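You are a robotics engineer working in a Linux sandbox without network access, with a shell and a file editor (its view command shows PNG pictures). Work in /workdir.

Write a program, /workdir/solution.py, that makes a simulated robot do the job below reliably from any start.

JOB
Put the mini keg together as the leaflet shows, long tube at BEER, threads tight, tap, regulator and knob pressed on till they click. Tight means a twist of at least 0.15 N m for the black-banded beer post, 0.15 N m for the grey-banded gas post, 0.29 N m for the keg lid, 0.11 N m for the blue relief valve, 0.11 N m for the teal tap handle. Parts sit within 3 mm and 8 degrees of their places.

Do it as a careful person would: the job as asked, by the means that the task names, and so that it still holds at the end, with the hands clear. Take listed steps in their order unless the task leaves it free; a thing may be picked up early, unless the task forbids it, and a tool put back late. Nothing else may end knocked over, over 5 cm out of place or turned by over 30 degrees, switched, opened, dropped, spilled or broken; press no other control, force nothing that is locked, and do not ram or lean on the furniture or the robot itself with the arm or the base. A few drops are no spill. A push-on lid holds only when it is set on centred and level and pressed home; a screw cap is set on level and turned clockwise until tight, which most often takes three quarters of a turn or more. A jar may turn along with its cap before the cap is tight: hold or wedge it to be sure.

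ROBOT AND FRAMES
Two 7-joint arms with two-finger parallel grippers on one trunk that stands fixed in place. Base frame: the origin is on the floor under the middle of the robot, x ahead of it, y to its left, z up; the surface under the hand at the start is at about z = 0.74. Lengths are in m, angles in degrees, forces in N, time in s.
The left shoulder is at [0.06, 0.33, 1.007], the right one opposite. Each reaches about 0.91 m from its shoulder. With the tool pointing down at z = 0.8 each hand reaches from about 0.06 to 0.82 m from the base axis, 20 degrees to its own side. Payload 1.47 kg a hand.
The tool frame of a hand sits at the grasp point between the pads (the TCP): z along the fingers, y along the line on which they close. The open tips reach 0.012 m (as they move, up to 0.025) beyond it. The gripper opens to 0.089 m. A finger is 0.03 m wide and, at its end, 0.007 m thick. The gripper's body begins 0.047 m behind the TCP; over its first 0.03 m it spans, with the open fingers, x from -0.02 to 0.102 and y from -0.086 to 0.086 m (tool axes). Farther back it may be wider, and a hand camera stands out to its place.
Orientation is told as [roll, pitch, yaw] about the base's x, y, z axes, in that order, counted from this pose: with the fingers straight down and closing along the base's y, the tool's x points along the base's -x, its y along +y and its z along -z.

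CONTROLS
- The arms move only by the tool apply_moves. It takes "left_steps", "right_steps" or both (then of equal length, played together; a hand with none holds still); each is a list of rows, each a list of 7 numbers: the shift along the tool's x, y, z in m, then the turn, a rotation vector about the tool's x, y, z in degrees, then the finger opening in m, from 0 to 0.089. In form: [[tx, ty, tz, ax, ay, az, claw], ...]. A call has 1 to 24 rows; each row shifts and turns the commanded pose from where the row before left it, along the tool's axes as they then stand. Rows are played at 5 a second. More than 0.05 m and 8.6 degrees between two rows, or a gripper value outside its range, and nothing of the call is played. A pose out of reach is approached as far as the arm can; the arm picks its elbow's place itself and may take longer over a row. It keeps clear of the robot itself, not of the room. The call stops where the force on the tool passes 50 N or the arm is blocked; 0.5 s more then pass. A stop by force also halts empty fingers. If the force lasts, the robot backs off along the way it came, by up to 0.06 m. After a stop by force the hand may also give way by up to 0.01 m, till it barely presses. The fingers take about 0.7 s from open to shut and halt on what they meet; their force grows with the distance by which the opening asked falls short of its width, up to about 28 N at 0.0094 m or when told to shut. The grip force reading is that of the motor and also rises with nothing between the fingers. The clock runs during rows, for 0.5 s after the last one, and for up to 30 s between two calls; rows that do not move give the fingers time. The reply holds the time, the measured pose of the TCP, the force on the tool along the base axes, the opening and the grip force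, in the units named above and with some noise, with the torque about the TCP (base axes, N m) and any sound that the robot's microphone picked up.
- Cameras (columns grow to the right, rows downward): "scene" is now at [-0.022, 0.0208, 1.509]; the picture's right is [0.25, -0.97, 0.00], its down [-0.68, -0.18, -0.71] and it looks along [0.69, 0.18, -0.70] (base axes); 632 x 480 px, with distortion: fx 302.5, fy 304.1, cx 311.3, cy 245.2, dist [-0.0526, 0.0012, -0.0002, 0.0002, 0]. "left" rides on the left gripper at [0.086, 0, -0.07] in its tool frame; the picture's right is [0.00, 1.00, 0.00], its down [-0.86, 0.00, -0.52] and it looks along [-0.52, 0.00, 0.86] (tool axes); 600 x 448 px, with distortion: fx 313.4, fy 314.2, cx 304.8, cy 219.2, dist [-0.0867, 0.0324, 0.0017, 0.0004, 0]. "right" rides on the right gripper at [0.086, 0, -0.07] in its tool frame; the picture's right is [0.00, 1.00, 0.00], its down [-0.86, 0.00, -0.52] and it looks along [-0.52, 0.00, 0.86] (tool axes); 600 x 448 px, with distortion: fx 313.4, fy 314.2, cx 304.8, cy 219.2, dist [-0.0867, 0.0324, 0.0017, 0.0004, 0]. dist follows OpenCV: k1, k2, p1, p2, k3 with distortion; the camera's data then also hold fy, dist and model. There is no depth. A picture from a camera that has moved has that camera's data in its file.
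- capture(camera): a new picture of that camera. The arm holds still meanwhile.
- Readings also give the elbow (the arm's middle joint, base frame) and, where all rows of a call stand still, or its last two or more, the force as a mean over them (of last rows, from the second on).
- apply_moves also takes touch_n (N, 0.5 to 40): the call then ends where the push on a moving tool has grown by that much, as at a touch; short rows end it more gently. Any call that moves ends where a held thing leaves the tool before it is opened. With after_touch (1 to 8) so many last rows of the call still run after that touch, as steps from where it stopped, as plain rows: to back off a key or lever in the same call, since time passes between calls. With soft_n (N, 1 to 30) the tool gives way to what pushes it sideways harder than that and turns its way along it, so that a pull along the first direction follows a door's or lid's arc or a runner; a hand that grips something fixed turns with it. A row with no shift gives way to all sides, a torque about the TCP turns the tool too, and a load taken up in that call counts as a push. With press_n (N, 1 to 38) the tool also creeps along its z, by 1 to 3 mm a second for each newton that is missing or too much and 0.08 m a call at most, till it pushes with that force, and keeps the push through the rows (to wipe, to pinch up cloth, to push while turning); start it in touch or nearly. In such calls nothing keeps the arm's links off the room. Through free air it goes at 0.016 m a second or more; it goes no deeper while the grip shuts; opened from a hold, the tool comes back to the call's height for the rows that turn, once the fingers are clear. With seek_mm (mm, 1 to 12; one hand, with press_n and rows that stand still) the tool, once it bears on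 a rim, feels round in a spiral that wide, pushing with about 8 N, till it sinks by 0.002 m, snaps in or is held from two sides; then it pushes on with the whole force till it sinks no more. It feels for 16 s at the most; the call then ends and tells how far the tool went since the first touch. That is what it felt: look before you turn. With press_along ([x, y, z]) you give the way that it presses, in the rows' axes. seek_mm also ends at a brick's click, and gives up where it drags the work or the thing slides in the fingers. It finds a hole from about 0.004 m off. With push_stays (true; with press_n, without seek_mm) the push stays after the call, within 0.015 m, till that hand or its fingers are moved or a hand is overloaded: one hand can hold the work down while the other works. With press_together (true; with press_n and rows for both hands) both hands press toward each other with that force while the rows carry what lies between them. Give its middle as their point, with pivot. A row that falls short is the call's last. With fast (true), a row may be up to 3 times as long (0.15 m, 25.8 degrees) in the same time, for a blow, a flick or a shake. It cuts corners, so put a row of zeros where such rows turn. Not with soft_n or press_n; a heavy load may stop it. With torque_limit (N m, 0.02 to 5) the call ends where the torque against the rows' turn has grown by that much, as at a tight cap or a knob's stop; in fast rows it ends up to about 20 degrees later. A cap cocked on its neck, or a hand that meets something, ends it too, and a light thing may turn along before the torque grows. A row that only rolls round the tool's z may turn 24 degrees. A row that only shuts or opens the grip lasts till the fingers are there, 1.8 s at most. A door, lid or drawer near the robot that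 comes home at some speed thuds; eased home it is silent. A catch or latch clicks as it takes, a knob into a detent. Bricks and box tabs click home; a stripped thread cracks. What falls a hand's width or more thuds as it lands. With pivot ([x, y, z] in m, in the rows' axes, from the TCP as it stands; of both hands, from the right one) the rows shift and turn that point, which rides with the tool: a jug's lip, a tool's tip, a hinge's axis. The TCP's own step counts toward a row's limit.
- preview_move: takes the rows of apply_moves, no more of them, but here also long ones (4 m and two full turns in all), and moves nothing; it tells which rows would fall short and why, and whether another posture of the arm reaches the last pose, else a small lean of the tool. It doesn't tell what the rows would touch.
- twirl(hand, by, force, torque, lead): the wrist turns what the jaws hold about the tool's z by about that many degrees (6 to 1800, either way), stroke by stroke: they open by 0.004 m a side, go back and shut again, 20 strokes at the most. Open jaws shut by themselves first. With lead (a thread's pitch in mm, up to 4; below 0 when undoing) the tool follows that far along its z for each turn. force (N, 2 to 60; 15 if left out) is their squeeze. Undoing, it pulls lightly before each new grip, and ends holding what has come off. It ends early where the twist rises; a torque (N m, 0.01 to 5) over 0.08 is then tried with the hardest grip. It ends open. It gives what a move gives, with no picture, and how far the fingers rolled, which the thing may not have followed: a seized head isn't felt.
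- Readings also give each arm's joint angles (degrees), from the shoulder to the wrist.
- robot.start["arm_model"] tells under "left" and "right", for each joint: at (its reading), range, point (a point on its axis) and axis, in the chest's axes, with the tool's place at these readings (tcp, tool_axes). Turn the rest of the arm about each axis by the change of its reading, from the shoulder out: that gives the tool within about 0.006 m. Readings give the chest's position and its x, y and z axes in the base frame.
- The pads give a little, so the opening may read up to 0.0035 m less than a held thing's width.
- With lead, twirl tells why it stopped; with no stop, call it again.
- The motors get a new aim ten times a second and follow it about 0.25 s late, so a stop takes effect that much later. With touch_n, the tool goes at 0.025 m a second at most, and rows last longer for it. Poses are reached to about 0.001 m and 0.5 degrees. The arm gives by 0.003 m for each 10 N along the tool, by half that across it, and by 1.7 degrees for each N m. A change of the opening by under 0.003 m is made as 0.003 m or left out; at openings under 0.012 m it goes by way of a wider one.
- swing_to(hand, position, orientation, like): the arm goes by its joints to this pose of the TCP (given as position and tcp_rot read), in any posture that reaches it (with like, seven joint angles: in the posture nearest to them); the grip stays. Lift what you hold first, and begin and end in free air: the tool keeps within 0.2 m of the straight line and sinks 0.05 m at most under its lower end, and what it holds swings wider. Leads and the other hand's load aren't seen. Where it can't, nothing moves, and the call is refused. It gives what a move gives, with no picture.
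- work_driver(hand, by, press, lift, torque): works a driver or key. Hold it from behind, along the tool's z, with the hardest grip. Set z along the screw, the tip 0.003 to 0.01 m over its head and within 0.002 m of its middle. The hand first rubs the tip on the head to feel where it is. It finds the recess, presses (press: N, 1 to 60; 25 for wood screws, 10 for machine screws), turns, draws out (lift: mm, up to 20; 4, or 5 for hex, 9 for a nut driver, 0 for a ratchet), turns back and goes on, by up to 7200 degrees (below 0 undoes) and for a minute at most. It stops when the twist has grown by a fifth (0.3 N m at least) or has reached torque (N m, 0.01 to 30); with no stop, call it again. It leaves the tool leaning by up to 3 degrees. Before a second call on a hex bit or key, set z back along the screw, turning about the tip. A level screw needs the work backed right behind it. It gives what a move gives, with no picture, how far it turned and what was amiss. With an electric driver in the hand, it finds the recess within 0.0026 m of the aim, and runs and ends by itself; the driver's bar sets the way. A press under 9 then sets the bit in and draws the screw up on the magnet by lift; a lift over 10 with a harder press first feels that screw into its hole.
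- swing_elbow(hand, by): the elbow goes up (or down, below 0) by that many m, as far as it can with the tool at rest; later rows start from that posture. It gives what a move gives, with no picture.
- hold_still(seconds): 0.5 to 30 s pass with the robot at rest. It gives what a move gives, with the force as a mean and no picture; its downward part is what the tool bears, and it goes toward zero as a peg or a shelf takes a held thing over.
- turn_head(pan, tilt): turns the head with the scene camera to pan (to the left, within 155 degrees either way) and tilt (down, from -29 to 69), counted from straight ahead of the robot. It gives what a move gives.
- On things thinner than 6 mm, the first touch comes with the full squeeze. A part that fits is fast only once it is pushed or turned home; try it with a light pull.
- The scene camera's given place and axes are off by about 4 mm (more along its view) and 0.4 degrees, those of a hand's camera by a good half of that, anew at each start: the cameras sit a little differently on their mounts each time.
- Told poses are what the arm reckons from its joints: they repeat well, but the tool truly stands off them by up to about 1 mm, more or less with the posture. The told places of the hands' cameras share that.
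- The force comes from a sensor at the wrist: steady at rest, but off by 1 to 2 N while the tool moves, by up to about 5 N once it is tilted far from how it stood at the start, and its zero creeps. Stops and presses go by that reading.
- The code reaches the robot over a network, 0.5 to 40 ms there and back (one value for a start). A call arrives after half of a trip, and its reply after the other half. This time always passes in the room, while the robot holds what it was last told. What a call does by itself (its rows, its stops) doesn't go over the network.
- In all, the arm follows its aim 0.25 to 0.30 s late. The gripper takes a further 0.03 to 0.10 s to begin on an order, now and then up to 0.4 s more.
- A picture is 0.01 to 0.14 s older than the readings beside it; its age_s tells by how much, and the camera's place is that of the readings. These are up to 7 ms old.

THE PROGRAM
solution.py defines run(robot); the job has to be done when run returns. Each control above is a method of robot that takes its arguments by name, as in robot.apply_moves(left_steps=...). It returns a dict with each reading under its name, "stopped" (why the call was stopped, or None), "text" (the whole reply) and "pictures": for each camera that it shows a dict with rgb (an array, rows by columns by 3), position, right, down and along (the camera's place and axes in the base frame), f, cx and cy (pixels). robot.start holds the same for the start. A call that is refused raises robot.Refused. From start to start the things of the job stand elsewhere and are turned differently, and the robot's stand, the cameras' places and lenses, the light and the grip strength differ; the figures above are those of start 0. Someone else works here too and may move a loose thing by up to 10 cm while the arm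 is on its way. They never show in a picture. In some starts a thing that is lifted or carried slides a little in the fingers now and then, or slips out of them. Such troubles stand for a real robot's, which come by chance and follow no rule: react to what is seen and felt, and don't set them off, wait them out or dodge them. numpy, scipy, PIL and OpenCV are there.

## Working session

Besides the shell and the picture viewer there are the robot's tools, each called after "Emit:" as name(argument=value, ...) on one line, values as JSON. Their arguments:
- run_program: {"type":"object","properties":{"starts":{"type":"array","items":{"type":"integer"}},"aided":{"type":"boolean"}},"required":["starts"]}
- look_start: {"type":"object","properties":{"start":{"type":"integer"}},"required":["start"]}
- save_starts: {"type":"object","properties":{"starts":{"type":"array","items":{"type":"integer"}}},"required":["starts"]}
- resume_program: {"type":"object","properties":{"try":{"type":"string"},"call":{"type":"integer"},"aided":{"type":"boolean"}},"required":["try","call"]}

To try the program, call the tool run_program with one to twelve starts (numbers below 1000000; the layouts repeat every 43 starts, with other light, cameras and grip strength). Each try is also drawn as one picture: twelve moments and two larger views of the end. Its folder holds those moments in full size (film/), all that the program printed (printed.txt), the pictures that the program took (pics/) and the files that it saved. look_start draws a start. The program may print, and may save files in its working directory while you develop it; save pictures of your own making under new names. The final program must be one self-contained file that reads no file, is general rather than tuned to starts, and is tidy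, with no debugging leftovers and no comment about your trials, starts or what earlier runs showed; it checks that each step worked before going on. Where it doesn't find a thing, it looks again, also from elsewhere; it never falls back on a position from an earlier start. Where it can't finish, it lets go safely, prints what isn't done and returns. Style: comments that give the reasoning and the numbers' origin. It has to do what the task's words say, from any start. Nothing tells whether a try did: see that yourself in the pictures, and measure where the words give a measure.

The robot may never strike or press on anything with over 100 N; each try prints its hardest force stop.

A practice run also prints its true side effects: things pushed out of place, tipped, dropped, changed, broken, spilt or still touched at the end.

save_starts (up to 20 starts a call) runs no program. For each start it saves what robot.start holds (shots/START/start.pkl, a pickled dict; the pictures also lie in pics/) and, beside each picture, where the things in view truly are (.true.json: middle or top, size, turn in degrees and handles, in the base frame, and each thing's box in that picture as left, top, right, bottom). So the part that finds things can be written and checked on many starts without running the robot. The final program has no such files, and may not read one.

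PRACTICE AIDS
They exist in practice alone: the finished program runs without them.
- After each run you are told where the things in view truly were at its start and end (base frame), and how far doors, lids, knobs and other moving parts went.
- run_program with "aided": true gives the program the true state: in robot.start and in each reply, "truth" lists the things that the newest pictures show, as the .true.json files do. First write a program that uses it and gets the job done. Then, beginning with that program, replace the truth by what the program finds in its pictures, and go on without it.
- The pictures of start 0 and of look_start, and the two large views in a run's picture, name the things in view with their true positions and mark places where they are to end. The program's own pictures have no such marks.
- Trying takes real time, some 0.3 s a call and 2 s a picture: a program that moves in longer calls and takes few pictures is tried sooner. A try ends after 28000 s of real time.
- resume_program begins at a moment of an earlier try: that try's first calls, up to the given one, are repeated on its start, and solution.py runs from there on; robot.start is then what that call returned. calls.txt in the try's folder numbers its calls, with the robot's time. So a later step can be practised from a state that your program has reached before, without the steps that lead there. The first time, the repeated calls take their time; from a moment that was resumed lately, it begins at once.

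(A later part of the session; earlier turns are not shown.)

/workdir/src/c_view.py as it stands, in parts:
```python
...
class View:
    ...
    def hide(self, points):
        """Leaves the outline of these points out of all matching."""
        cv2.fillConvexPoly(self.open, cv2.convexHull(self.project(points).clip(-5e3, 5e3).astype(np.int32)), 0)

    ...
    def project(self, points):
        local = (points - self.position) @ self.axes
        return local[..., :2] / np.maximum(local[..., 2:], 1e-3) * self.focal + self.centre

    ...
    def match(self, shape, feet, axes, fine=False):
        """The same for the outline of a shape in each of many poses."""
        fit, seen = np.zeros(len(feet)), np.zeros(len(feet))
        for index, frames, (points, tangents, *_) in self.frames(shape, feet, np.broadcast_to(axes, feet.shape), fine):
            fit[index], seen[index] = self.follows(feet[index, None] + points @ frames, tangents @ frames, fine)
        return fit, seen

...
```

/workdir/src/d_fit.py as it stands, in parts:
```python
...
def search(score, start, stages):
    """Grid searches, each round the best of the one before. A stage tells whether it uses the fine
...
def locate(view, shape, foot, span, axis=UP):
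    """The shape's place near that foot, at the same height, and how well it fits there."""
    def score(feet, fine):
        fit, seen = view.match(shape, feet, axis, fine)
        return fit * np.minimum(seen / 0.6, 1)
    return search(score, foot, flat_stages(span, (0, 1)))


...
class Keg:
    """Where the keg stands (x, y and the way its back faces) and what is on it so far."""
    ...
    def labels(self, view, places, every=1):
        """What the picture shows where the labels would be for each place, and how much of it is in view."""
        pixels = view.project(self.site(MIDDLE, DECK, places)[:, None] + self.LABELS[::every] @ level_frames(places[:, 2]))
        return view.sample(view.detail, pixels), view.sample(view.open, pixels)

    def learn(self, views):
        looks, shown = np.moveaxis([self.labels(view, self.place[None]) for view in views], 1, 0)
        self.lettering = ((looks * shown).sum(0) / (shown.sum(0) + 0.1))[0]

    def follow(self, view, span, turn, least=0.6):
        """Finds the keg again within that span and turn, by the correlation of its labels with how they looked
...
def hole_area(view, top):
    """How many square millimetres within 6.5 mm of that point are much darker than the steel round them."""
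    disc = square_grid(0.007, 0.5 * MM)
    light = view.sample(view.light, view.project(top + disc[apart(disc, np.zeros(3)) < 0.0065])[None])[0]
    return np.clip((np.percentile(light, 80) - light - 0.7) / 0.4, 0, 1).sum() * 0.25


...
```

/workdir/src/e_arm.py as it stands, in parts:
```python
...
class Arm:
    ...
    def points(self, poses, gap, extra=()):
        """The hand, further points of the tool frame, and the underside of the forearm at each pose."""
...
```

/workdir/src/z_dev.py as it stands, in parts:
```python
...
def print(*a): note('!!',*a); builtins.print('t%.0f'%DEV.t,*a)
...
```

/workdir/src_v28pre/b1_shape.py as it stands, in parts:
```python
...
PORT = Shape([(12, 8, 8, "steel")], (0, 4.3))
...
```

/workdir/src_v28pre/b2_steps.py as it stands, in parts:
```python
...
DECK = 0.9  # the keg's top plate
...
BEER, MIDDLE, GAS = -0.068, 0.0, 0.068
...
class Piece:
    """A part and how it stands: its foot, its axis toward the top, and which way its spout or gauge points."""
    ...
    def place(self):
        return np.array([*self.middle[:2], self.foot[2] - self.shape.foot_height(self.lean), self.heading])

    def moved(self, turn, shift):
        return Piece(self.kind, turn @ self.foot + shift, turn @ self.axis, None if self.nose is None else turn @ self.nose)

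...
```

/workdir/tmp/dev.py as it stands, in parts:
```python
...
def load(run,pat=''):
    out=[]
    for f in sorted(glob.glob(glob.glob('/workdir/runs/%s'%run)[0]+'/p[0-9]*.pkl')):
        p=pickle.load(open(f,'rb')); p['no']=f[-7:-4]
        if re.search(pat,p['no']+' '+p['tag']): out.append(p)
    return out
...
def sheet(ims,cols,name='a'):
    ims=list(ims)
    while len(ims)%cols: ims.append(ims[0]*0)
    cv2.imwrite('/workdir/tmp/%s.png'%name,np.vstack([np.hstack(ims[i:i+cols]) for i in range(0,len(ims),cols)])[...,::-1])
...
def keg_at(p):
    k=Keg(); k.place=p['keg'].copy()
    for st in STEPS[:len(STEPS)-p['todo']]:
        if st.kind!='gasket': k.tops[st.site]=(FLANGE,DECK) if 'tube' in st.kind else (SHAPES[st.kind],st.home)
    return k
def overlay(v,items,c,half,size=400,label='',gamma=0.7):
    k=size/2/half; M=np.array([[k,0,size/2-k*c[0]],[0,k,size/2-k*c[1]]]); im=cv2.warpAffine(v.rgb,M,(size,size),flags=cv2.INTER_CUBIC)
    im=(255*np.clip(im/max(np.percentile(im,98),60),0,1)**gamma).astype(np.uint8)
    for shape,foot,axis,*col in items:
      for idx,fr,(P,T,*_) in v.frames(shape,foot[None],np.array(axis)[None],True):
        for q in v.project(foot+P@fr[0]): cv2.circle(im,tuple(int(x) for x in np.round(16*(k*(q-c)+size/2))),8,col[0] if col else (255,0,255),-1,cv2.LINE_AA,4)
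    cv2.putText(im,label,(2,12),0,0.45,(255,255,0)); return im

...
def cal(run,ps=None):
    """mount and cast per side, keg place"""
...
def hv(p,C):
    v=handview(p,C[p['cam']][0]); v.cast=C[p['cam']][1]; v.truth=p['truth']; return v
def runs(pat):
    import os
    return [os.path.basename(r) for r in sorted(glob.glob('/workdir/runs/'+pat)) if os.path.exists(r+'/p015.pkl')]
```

View /workdir/tmp/a.png

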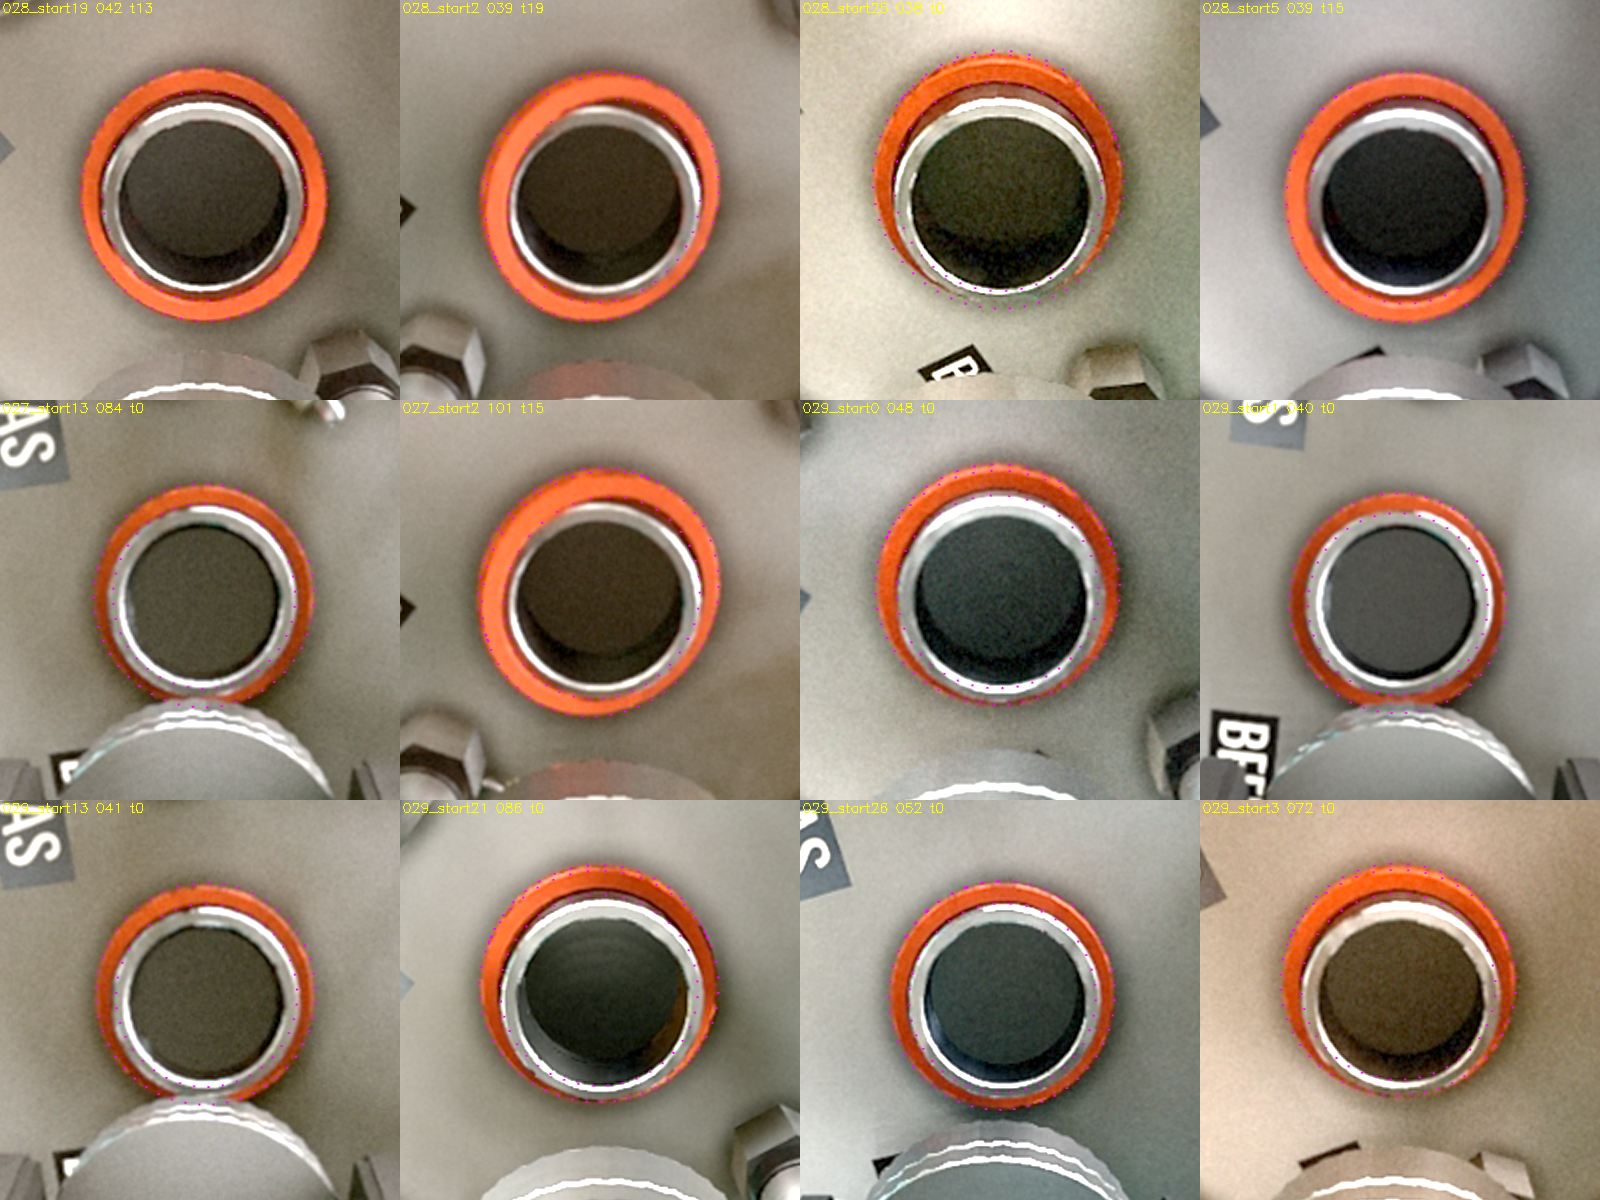

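```bash
cd /workdir; awk '/no plan gas post/,/== plan beer/' runs/029_start21/log.txt | grep -v "pic.*sweep\|swing_elbow" | cut -c1-200 | awk '!/ fly / || /arm/' | head -60; echo ======; tail -22 runs/029_start9/log.txt | head -12| cut -c1-200; echo =====; grep -B6 -A12 "BAD CONFIRM" runs/029_start13/log.txt | cut -c1-200; echo ====; grep -B8 -A3 "NOT SEEN" runs/029_start0/log.txt | cut -c1-200
```

```text
!! no plan gas post [ 0.153 -0.003  0.74 ]
#106 t200.9 l descend n10 touch_=5.0 0.5499 0.1000 0.9303 h59.6 t0.1 F-0.2,-0.2,0.1  g60.3/0 q3=-6 q7=84 
#107 t202.4 l grasp n1  0.5498 0.1001 0.9305 h59.4 t0.1 F0.6,-0.4,0.2  g46.3/28 q3=-6 q7=84 
#108 t203.8 l make_room n4  0.5498 0.1001 0.9305 h59.4 t0.1 F4.4,-2.3,-9.7  g46.3/28 q3=-6 q7=83 
#109 t206.7 l make_room n12  0.5181 0.1183 0.9344 h59.4 t0.1 F7.6,-4.9,-6.6  g46.1/27 q3=-6 q7=84 
#110 t207.7 l make_room n2  0.5156 0.1204 0.9356 h59.5 t0.1 F7.8,-5.6,-5.5  g46.1/26 q3=-6 q7=84 
#111 t209.2 l make_room n5  0.5193 0.1182 0.9328 h59.5 t0.1 F8.8,-5.1,-0.9  g46.1/27 q3=-6 q7=84 
#112 t211.5 l release n1  0.5198 0.1179 0.9326 h59.5 t0.1 F-0.4,0.0,-0.1  g56.0/0 q3=-6 q7=84 
#113 t212.4 l rise n2  0.5158 0.1206 0.9648 h59.5 t-0.1 F0.0,-0.1,0.1  g56.0/0 q3=-6 q7=84 
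#115   pic 028 view_keg gas post
      keg [0.5202 0.1187 3.2353] err [0.2 0.7] yaw -87.0
== plan gas post left cost 1.6 tilt -5 width 25 pick [  0.7032   0.0969   0.7766 217.5     -5.    ] place [ 0.5163  0.1866  0.9411 90.     -5.    ]
#117   pic 029 approach gas post
!! gas post: it is no longer where it was
#118 t222.3 l let_go n1  0.7037 0.0969 0.8214 h-142.5 t-5.2 F-0.3,-0.6,0.5  g50.8/0 q3=-8 q7=-122 
#119 t223.5 l rise n3  0.7030 0.0967 0.8615 h-142.5 t-5.2 F-0.3,-0.6,-0.1  g50.8/0 q3=-8 q7=-122 
#121   pic 030 view_keg gas post
      keg [0.5201 0.1182 3.1153] err [0.1 0.2] yaw -87.0
      CHECK gas post None 0.98
stock [('beer post', [0.646, 0.236, 0.74], 0), ('gas post', [0.651, 0.108, 0.74], 0), ('gasket', [0.464, 0.35, 0.74], 0), ('lid', [0.427, -0.078, 0.74], 0), ('valve', [0.507, -0.066, 0.74], 0), ('tap'
!! no plan gas post [ 0.131 -0.011  0.74 ]
#141 t268.8 r descend n9 touch_=5.0 0.5203 0.1186 0.9312 h-28.8 t-0.1 F0.2,0.3,-0.2  g60.1/0 q3=38 q7=86 
#142 t270.5 r grasp n1  0.5200 0.1182 0.9307 h-29.3 t-0.1 F0.7,0.9,-0.1  g46.3/28 q3=38 q7=86 
#143 t271.9 r make_room n4  0.5201 0.1182 0.9307 h-29.3 t-0.2 F2.8,3.9,-11.4  g46.1/28 q3=38 q7=86 
#144 t273.8 r make_room n7  0.5102 0.1035 0.9343 h-29.0 t-0.1 F4.4,7.4,-7.5  g46.1/27 q3=39 q7=86 
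#145 t274.8 r make_room n2  0.5088 0.0989 0.9319 h-28.9 t-0.1 F1.9,5.3,-9.8  g46.1/27 q3=39 q7=86 
#146 t277.1 r make_room n5  0.5087 0.0989 0.9318 h-28.9 t-0.0 F-1.5,-1.4,5.9  g46.1/27 q3=41 q7=86 
#147 t279.3 r release n1  0.5085 0.0990 0.9342 h-28.9 t-0.0 F0.2,0.2,-0.1  g56.0/0 q3=41 q7=86 
#148 t280.2 r rise n2  0.5084 0.0987 0.9655 h-28.9 t-0.0 F0.2,0.2,-0.2  g56.0/0 q3=41 q7=86 
#151   pic 039 view_keg gas post
      keg [0.5086 0.0989 4.7353] err [-0.4 -0.1] yaw -85.0
== plan gas post left cost 6.0 tilt -30 width 25 pick [  0.6533   0.1096   0.7796  45.     -30.    ] place [  0.5019   0.1694   0.9441 112.5    -30.    ]
#154   pic 040 approach gas post
      confirm err [-0.1 -0.5  0. ] nose None moved 1.0
#155 t296.3 l descend n10 touch_=5.0 0.6533 0.1095 0.7782 h45.0 t-29.9 F0.1,0.0,0.3  g38.8/0 q3=-11 q7=45 
#156 t297.2 l grasp n1  0.6534 0.1094 0.7781 h44.9 t-29.9 F-0.1,-0.2,0.2  g23.9/28 q3=-11 q7=45 
#157 t298.3 l rise n2  0.6540 0.1102 0.8134 h45.0 t-30.1 F0.0,-0.4,-0.1  g23.9/28 q3=-11 q7=47 
#159   pic 041 sight gas post
      sight: in hand moved [-0.3  0.   0.2] lean -0.4 0.0 keg moved [ 0.6 -1.6] site [0.5 0.1] true-believed [1.4 0.4 0.2] tilt 1
#160 t304.5 l set_on n5  0.5031 0.1687 0.9778 h112.4 t-30.1 F-0.3,-0.5,0.2  g23.9/28 q3=-17 q7=104 
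#161 t309.4 l lower n20 touch_=7.0 0.5023 0.1681 0.9430 h112.4 t-30.1 F-0.3,-0.8,0.5  g23.9/28 q3=-17 q7=98 row 20: 
      SET True aim err [-0.5  0.5] foot z 0.9049
#162 t310.7 l catch_thread n1  0.5023 0.1681 0.9430 h112.3 t-30.2 F0.1,-2.8,0.3  g23.9/18 q3=-17 q7=98 
#163 t313.6 l stroke n12 torque=0.07,fast=1.0 0.5050 0.1662 0.9424 h-20.3 t-30.8 F-6.3,2.0,4.7 T0.03,0.14,0.00 g23.9/17 q3=-9 q7=-3 
#164 t315.1 l pull n9 touch_=5.0 0.5049 0.1662 0.9425 h-20.4 t-30.7 F-3.4,0.9,1.8  g23.9/18 q3=-9 q7=-3 row 5: 
#165 t315.9 l pull n1  0.5050 0.1662 0.9424 h-20.2 t-30.8 F-9.1,4.6,3.9  g23.9/17 q3=-9 q7=-3 
      CAUGHT True
#166 t317.4 l release n1  0.5050 0.1663 0.9424 h-20.2 t-30.8 F-0.2,-0.1,0.5  g35.1/0 q3=-9 q7=-3 
#167 t318.6 l rise n3  0.5079 0.1634 0.9868 h-20.3 t-29.6 F-0.7,-0.2,0.4  g35.1/0 q3=-9 q7=-2 
#169   pic 042 approach gas post
      confirm err [ 1.  -1.1  0.3] nose None moved 1.0
#170 t324.2 l descend n11 touch_=5.0 0.5045 0.1653 0.9401 h99.4 t-0.3 F0.0,-0.3,0.4  g39.2/0 q3=-12 q7=119 
#171 t325.2 l grasp n1  0.5038 0.1651 0.9400 h99.4 t-0.3 F-3.3,0.4,1.3  g23.9/16 q3=-12 q7=119 
#172 t325.9 l grasp n1  0.5038 0.1651 0.9400 h99.4 t-0.3 F-3.3,0.4,1.5  g23.9/16 q3=-12 q7=119 
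#173 t329.7 l stroke n12 torque=0.07,fast=1.0 0.5053 0.1667 0.9387 h179.9 t-0.0 F-0.8,2.5,0.8 T0.22,-0.06,0.02 g23.9/17 q3=-2 q7=-160 
#174 t330.6 l screw n1  0.5054 0.1655 0.9387 h179.8 t-0.0 F-0.1,0.0,0.2  g33.6/0 q3=-2 q7=-160 
#175 t334.6 l screw n17 fast=1.0 0.5049 0.1654 0.9386 h119.9 t-0.1 F-0.5,0.0,0.0  g33.6/0 q3=-5 q7=140 
#176 t335.6 l grasp n1  0.5043 0.1653 0.9386 h119.8 t-0.1 F-1.0,-0.4,0.2  g23.9/16 q3=-5 q7=140 
#177 t340.4 l stroke n13 torque=0.07,fast=1.0 0.5051 0.1666 0.9373 h179.6 t-0.0 F1.9,2.0,0.4 T0.03,-0.01,0.03 g23.9/16 q3=3 q7=-160 
#178 t341.4 l screw n1  0.5041 0.1658 0.9374 h179.5 t0.0 F-0.4,-0.5,0.6  g33.6/0 q3=3 q7=-160 
======
  File "solution.py", line 1428, in run
    self.do(self.steps[0])
    ~~~~~~~^^^^^^^^^^^^^^^
  File "solution.py", line 2034, in do
    try: _do(job,step)
         ~~~^^^^^^^^^^
  File "solution.py", line 1440, in do
    firm = self.finish(step, seated) if seated else self.mount(step)
                                                    ~~~~~~~~~~^^^^^^
  File "solution.py", line 1763, in mount
    self.seat(arm, hold, step, move.place[3])
    ~~~~~~~~~^^^^^^^^^^^^^^^^^^^^^^^^^^^^^^^^
=====
      TRUE [ 0.4 -0.8  0. ] tilt 0 yaw -88.0
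      CHECK long tube [0.5 0.  1. ] [ 0.51  0.97  0.55 26.11]
== plan short tube left cost 2.5 tilt -10 width 14 pick [  0.7692   0.2077   0.7982 195.     -10.    ] place [  0.5998   0.1187   0.9407 337.5    -10.    ]
#52 t111.5 l fly n16 fast=1.0 0.7699 0.2078 0.8352 h-165.0 t-10.2 F0.2,0.2,1.2  g28.0/0 q3=1 q7=-151 
#53   pic 019 approach short tube
      confirm err [2.7 1.5 0. ] nose None moved 2.0
!! BAD CONFIRM short tube
#54 t114.1 l descend n10 touch_=5.0 0.7702 0.2089 0.7962 h-165.0 t-10.0 F0.3,0.4,0.5  g28.0/0 q3=1 q7=-150 
#55 t115.5 l grasp n1  0.7702 0.2089 0.7962 h-165.0 t-10.0 F0.3,0.3,0.5  g13.7/28 q3=1 q7=-150 
#56 t116.4 l rise n2  0.7702 0.2086 0.8309 h-165.0 t-9.7 F0.3,-0.1,0.3  g13.7/28 q3=2 q7=-151 
#57 t121.8 l fly n24  0.5848 0.1246 0.9952 h-22.7 t-10.0 F0.7,0.7,0.5  g13.7/28 q3=-19 q7=-6 
#58 t122.7 l fly n2  0.5847 0.1246 0.9952 h-22.6 t-10.0 F0.8,0.4,0.7  g13.7/27 q3=-19 q7=-6 
#59   pic 020 sight short tube
      sight: in hand moved [ 1.5 -0.8 -0.3] lean 0.8 1.3 keg moved [-0.2 -0.6] site [0.5 0. ] true-believed [ 0.6 -0.9 -0. ] tilt 2
#60 t124.5 l set_on n5  0.5983 0.1184 0.9740 h-22.6 t-9.0 F0.7,0.0,0.5  g13.7/28 q3=-21 q7=-7 
#61 t125.6 l set_on n3  0.5981 0.1188 0.9711 h-22.6 t-9.0 F0.8,-0.2,0.5  g13.7/28 q3=-21 q7=-7 
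#62 t127.6 l lower n7 touch_=2.5 0.5979 0.1187 0.9620 h-22.6 t-9.0 F0.4,0.4,0.5  g13.7/28 q3=-21 q7=-7 
#63 t129.1 l set_on n5 touch_=8.0 0.5982 0.1188 0.9381 h-22.6 t-9.0 F0.7,0.1,0.5  g13.7/28 q3=-21 q7=-7 
      SET True aim err [-0.3  0.6] foot z 0.8819
====
      SET True aim err [-0.3 -0.5] foot z 0.7766
#47 t103.8 l release n1  0.6004 0.0330 0.9407 h-29.9 t9.7 F-0.2,-0.2,0.3  g23.9/0 q3=1 q7=-1 
#48 t104.8 l rise n2  0.6013 0.0329 0.9759 h-29.9 t9.7 F-0.5,-0.2,-0.1  g23.9/0 q3=1 q7=-1 
#49 t106.6 l fly n6 fast=1.0 0.5388 0.1016 1.0346 h-0.2 t20.0 F-0.3,0.0,-0.1  g0.0/22 q3=-2 q7=35 
#50   pic 018 view_keg long tube
      keg [0.6    0.101  0.2023] err [-0.  1.] yaw -90.0
      TRUE [-0.2 -1.   0. ] tilt 0 yaw -63.0
      CHECK long tube None [ 0.44  0.97  0.54 37.75]
!! NOT SEEN long tube
#51 t110.7 l fly n7 fast=1.0 0.6759 0.2305 1.0227 h0.0 t21.9 F0.0,-0.2,0.3  g0.0/22 q3=-9 q7=11 
#52   pic 019 sweep long tube
#53 t112.6 l fly n6 fast=1.0 0.6556 0.4408 1.0231 h0.0 t21.9 F0.0,-0.2,0.2  g0.0/22 q3=-15 q7=-18 
```

```bash
cd /workdir; python3 - <<'E'
import re,glob,collections
D=collections.defaultdict(list)
for f in glob.glob('runs/02[789]*/log.txt'):
    w=None
    for l in open(f):
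        m=re.match(r'== plan (.*?) (left|right) .*width (\d+)',l)
        if m: k,w,n=m[1],int(m[3]),0
        if w and ' grasp ' in l and n==0: n=1; D[k,w].append(float(re.search(r' g([\d.]+)/',l)[1]))
for k in sorted(D): print(k,sorted(D[k]))
E
```

```text
('beer post', 25) [23.9, 23.9, 23.9, 24.0, 24.0, 24.0, 24.1, 24.1, 24.1, 24.3, 26.5, 27.1, 27.2, 27.2]
('gas post', 25) [23.9, 23.9, 23.9, 23.9, 23.9, 24.0, 24.0, 24.0, 24.1, 24.1, 27.2, 27.2, 27.5, 27.7, 46.3]
('gasket', 10) [0.0, 6.4, 8.8, 9.5, 9.5, 9.5, 9.5, 9.5, 9.5, 9.6, 9.7, 9.7, 9.7, 9.7, 9.7, 9.7]
('handle', 25) [25.2]
('handle', 26) [25.1, 25.1, 25.2, 25.2, 25.2, 25.3, 25.5, 25.6, 25.6, 25.6, 25.6, 25.6, 25.7, 25.7]
('knob', 28) [26.6, 26.7, 26.8, 26.9, 26.9, 26.9, 27.0, 27.5, 27.6, 27.6, 27.6, 28.0]
('lid', 58) [56.8, 57.3, 57.5, 57.5, 57.6, 57.6, 57.6, 57.6, 57.6, 58.0, 58.0, 58.0, 58.0, 58.1]
('long tube', 14) [13.2, 13.6, 13.7, 13.7, 14.0, 14.0, 14.0, 14.3, 14.3, 14.3, 14.4, 14.4, 14.5, 14.5, 14.5, 14.5]
('poppet', 12) [11.5, 11.9, 11.9, 11.9, 12.0, 12.0, 12.0, 12.0, 12.0, 12.0, 12.0, 12.0, 12.0, 12.0, 12.0, 12.0, 12.0, 12.0, 12.1, 12.1, 12.1, 12.1, 12.1, 12.1, 12.1, 12.1, 12.2, 12.2]
('regulator', 28) [27.5, 27.5, 27.5, 27.5, 27.6, 27.6, 27.6, 27.6, 27.6, 27.7, 27.7, 27.7, 27.7]
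('short tube', 14) [8.0, 8.0, 8.0, 8.0, 8.0, 8.0, 8.0, 13.1, 13.2, 13.2, 13.2, 13.7, 13.7, 13.7, 13.9, 14.0, 14.0, 14.0, 14.0, 14.4, 14.4, 14.5, 14.5, 14.5]
('tap', 8) [7.6]
('tap', 27) [26.6, 26.7, 26.7, 26.8, 26.8, 26.9, 26.9, 26.9, 26.9, 26.9, 26.9, 26.9, 26.9, 26.9, 26.9, 26.9, 27.0]
('valve', 21) [20.3, 20.3, 20.7, 20.7, 20.7, 20.7, 20.7, 20.7, 20.8, 20.9, 20.9, 20.9, 21.3]
```

```bash
cd /workdir; cat > tmp/t55.py <<'E'
exec(open('/workdir/tmp/dev.py').read())
ims=[]
for run in sum([runs(a) for a in sys.argv[1:]],[]):
    C=cal(run)
    for p in load(run,'view_keg (long|short) tube')[:2]:
        v=hv(p,C); k=keg_at(p)
        for site in (BEER,GAS):
            if p['todo']==13 or site==GAS:
                ims.append(overlay(v,[],v.project(k.site(site,0.915)),20,160,run[4:]+' %.0f'%hole_area(v,k.site(site,0.917)),0.7))
sheet(ims[:36],9)
p=load('029_start9','sight')[0]; C=cal('029_start9'); v=hv(p,C)
cv2.imwrite('tmp/b.png',v.rgb[...,::-1].clip(0,255).astype(np.uint8))
k=Keg(); k.place=C['keg'].copy(); k.learn([hv(q,C) for q in load('029_start9','first_look')]); print(k.place,p['keg'])
kind,foot,axis,nose=p['held']; v.hide(Piece(kind,foot,axis,nose).moved(v.hand[1],v.hand[0]).points())
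print(k.follow(v,0.003,0),k.seen,k.labels(v,k.place[None])[1].mean(),locate(v,PORT,k.site(BEER,DECK),0.0028),v.project(k.site(BEER,0.912)))
E
python3 tmp/t55.py '029*' '028*'
```

```text
[ 0.6507 -0.0988  0.023 ] [ 0.6507 -0.0988  0.023 ]
False 0.23478645 0.02561257 (array([ 0.6537, -0.1703,  0.9   ]), np.float64(0.20965406420506963)) [327.3633 253.5788]
```

View /workdir/tmp/a.png

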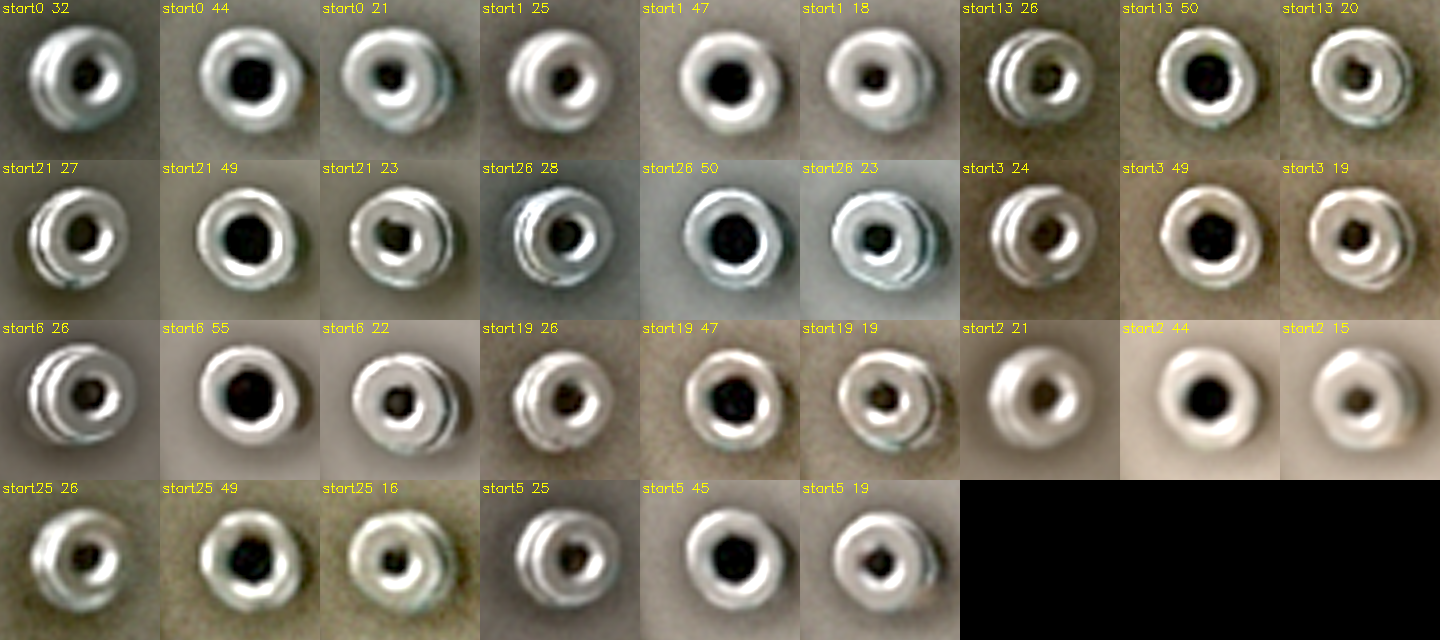

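View /workdir/tmp/b.png

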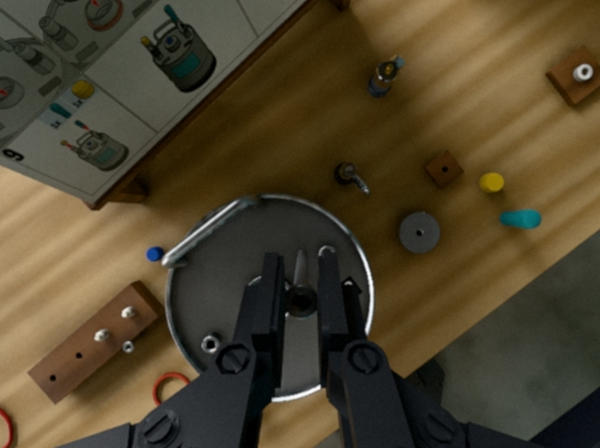

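```bash
cd /workdir; ls; wc -l src/*.py; cat tmp/build.sh; cat tmp/ed.py; ls runs | tail -5
```

```text
pics
runs
shots
solution.py
src
src_v24
src_v27
src_v28pre
start0
tmp
    67 src/a_head.py
   141 src/b1_shape.py
   111 src/b2_steps.py
   123 src/b3_hand.py
   142 src/c_view.py
   356 src/d_fit.py
   224 src/e_arm.py
   240 src/f_plan.py
   539 src/g_job.py
   157 src/z_dev.py
  2100 total
#!/bin/sh
# usage: build.sh final | dev [True|False]
cd /workdir
if [ "$1" = final ]; then cat src/[a-y]*.py > solution.py; else (cat src/[a-z]*.py; echo "CHEAT=${2:-False}"; [ -n "$3" ] && cat $3) > solution.py; fi
python3 -c "import ast;ast.parse(open('solution.py').read())" && wc -l solution.py
def sub(f,a,b,cnt=1):
    f='/workdir/src/'+f; s=open(f).read(); assert a in s,(f,a); open(f,'w').write(s.replace(a,b,cnt))
def cut(f,a,b,new):
    """replace from the start of a up to the start of b"""
    f='/workdir/src/'+f; s=open(f).read(); i=s.index(a); j=s.index(b,i+1) if b else len(s); open(f,'w').write(s[:i]+new+s[j:])
029_start21
029_start26
029_start3
029_start6
029_start9
```

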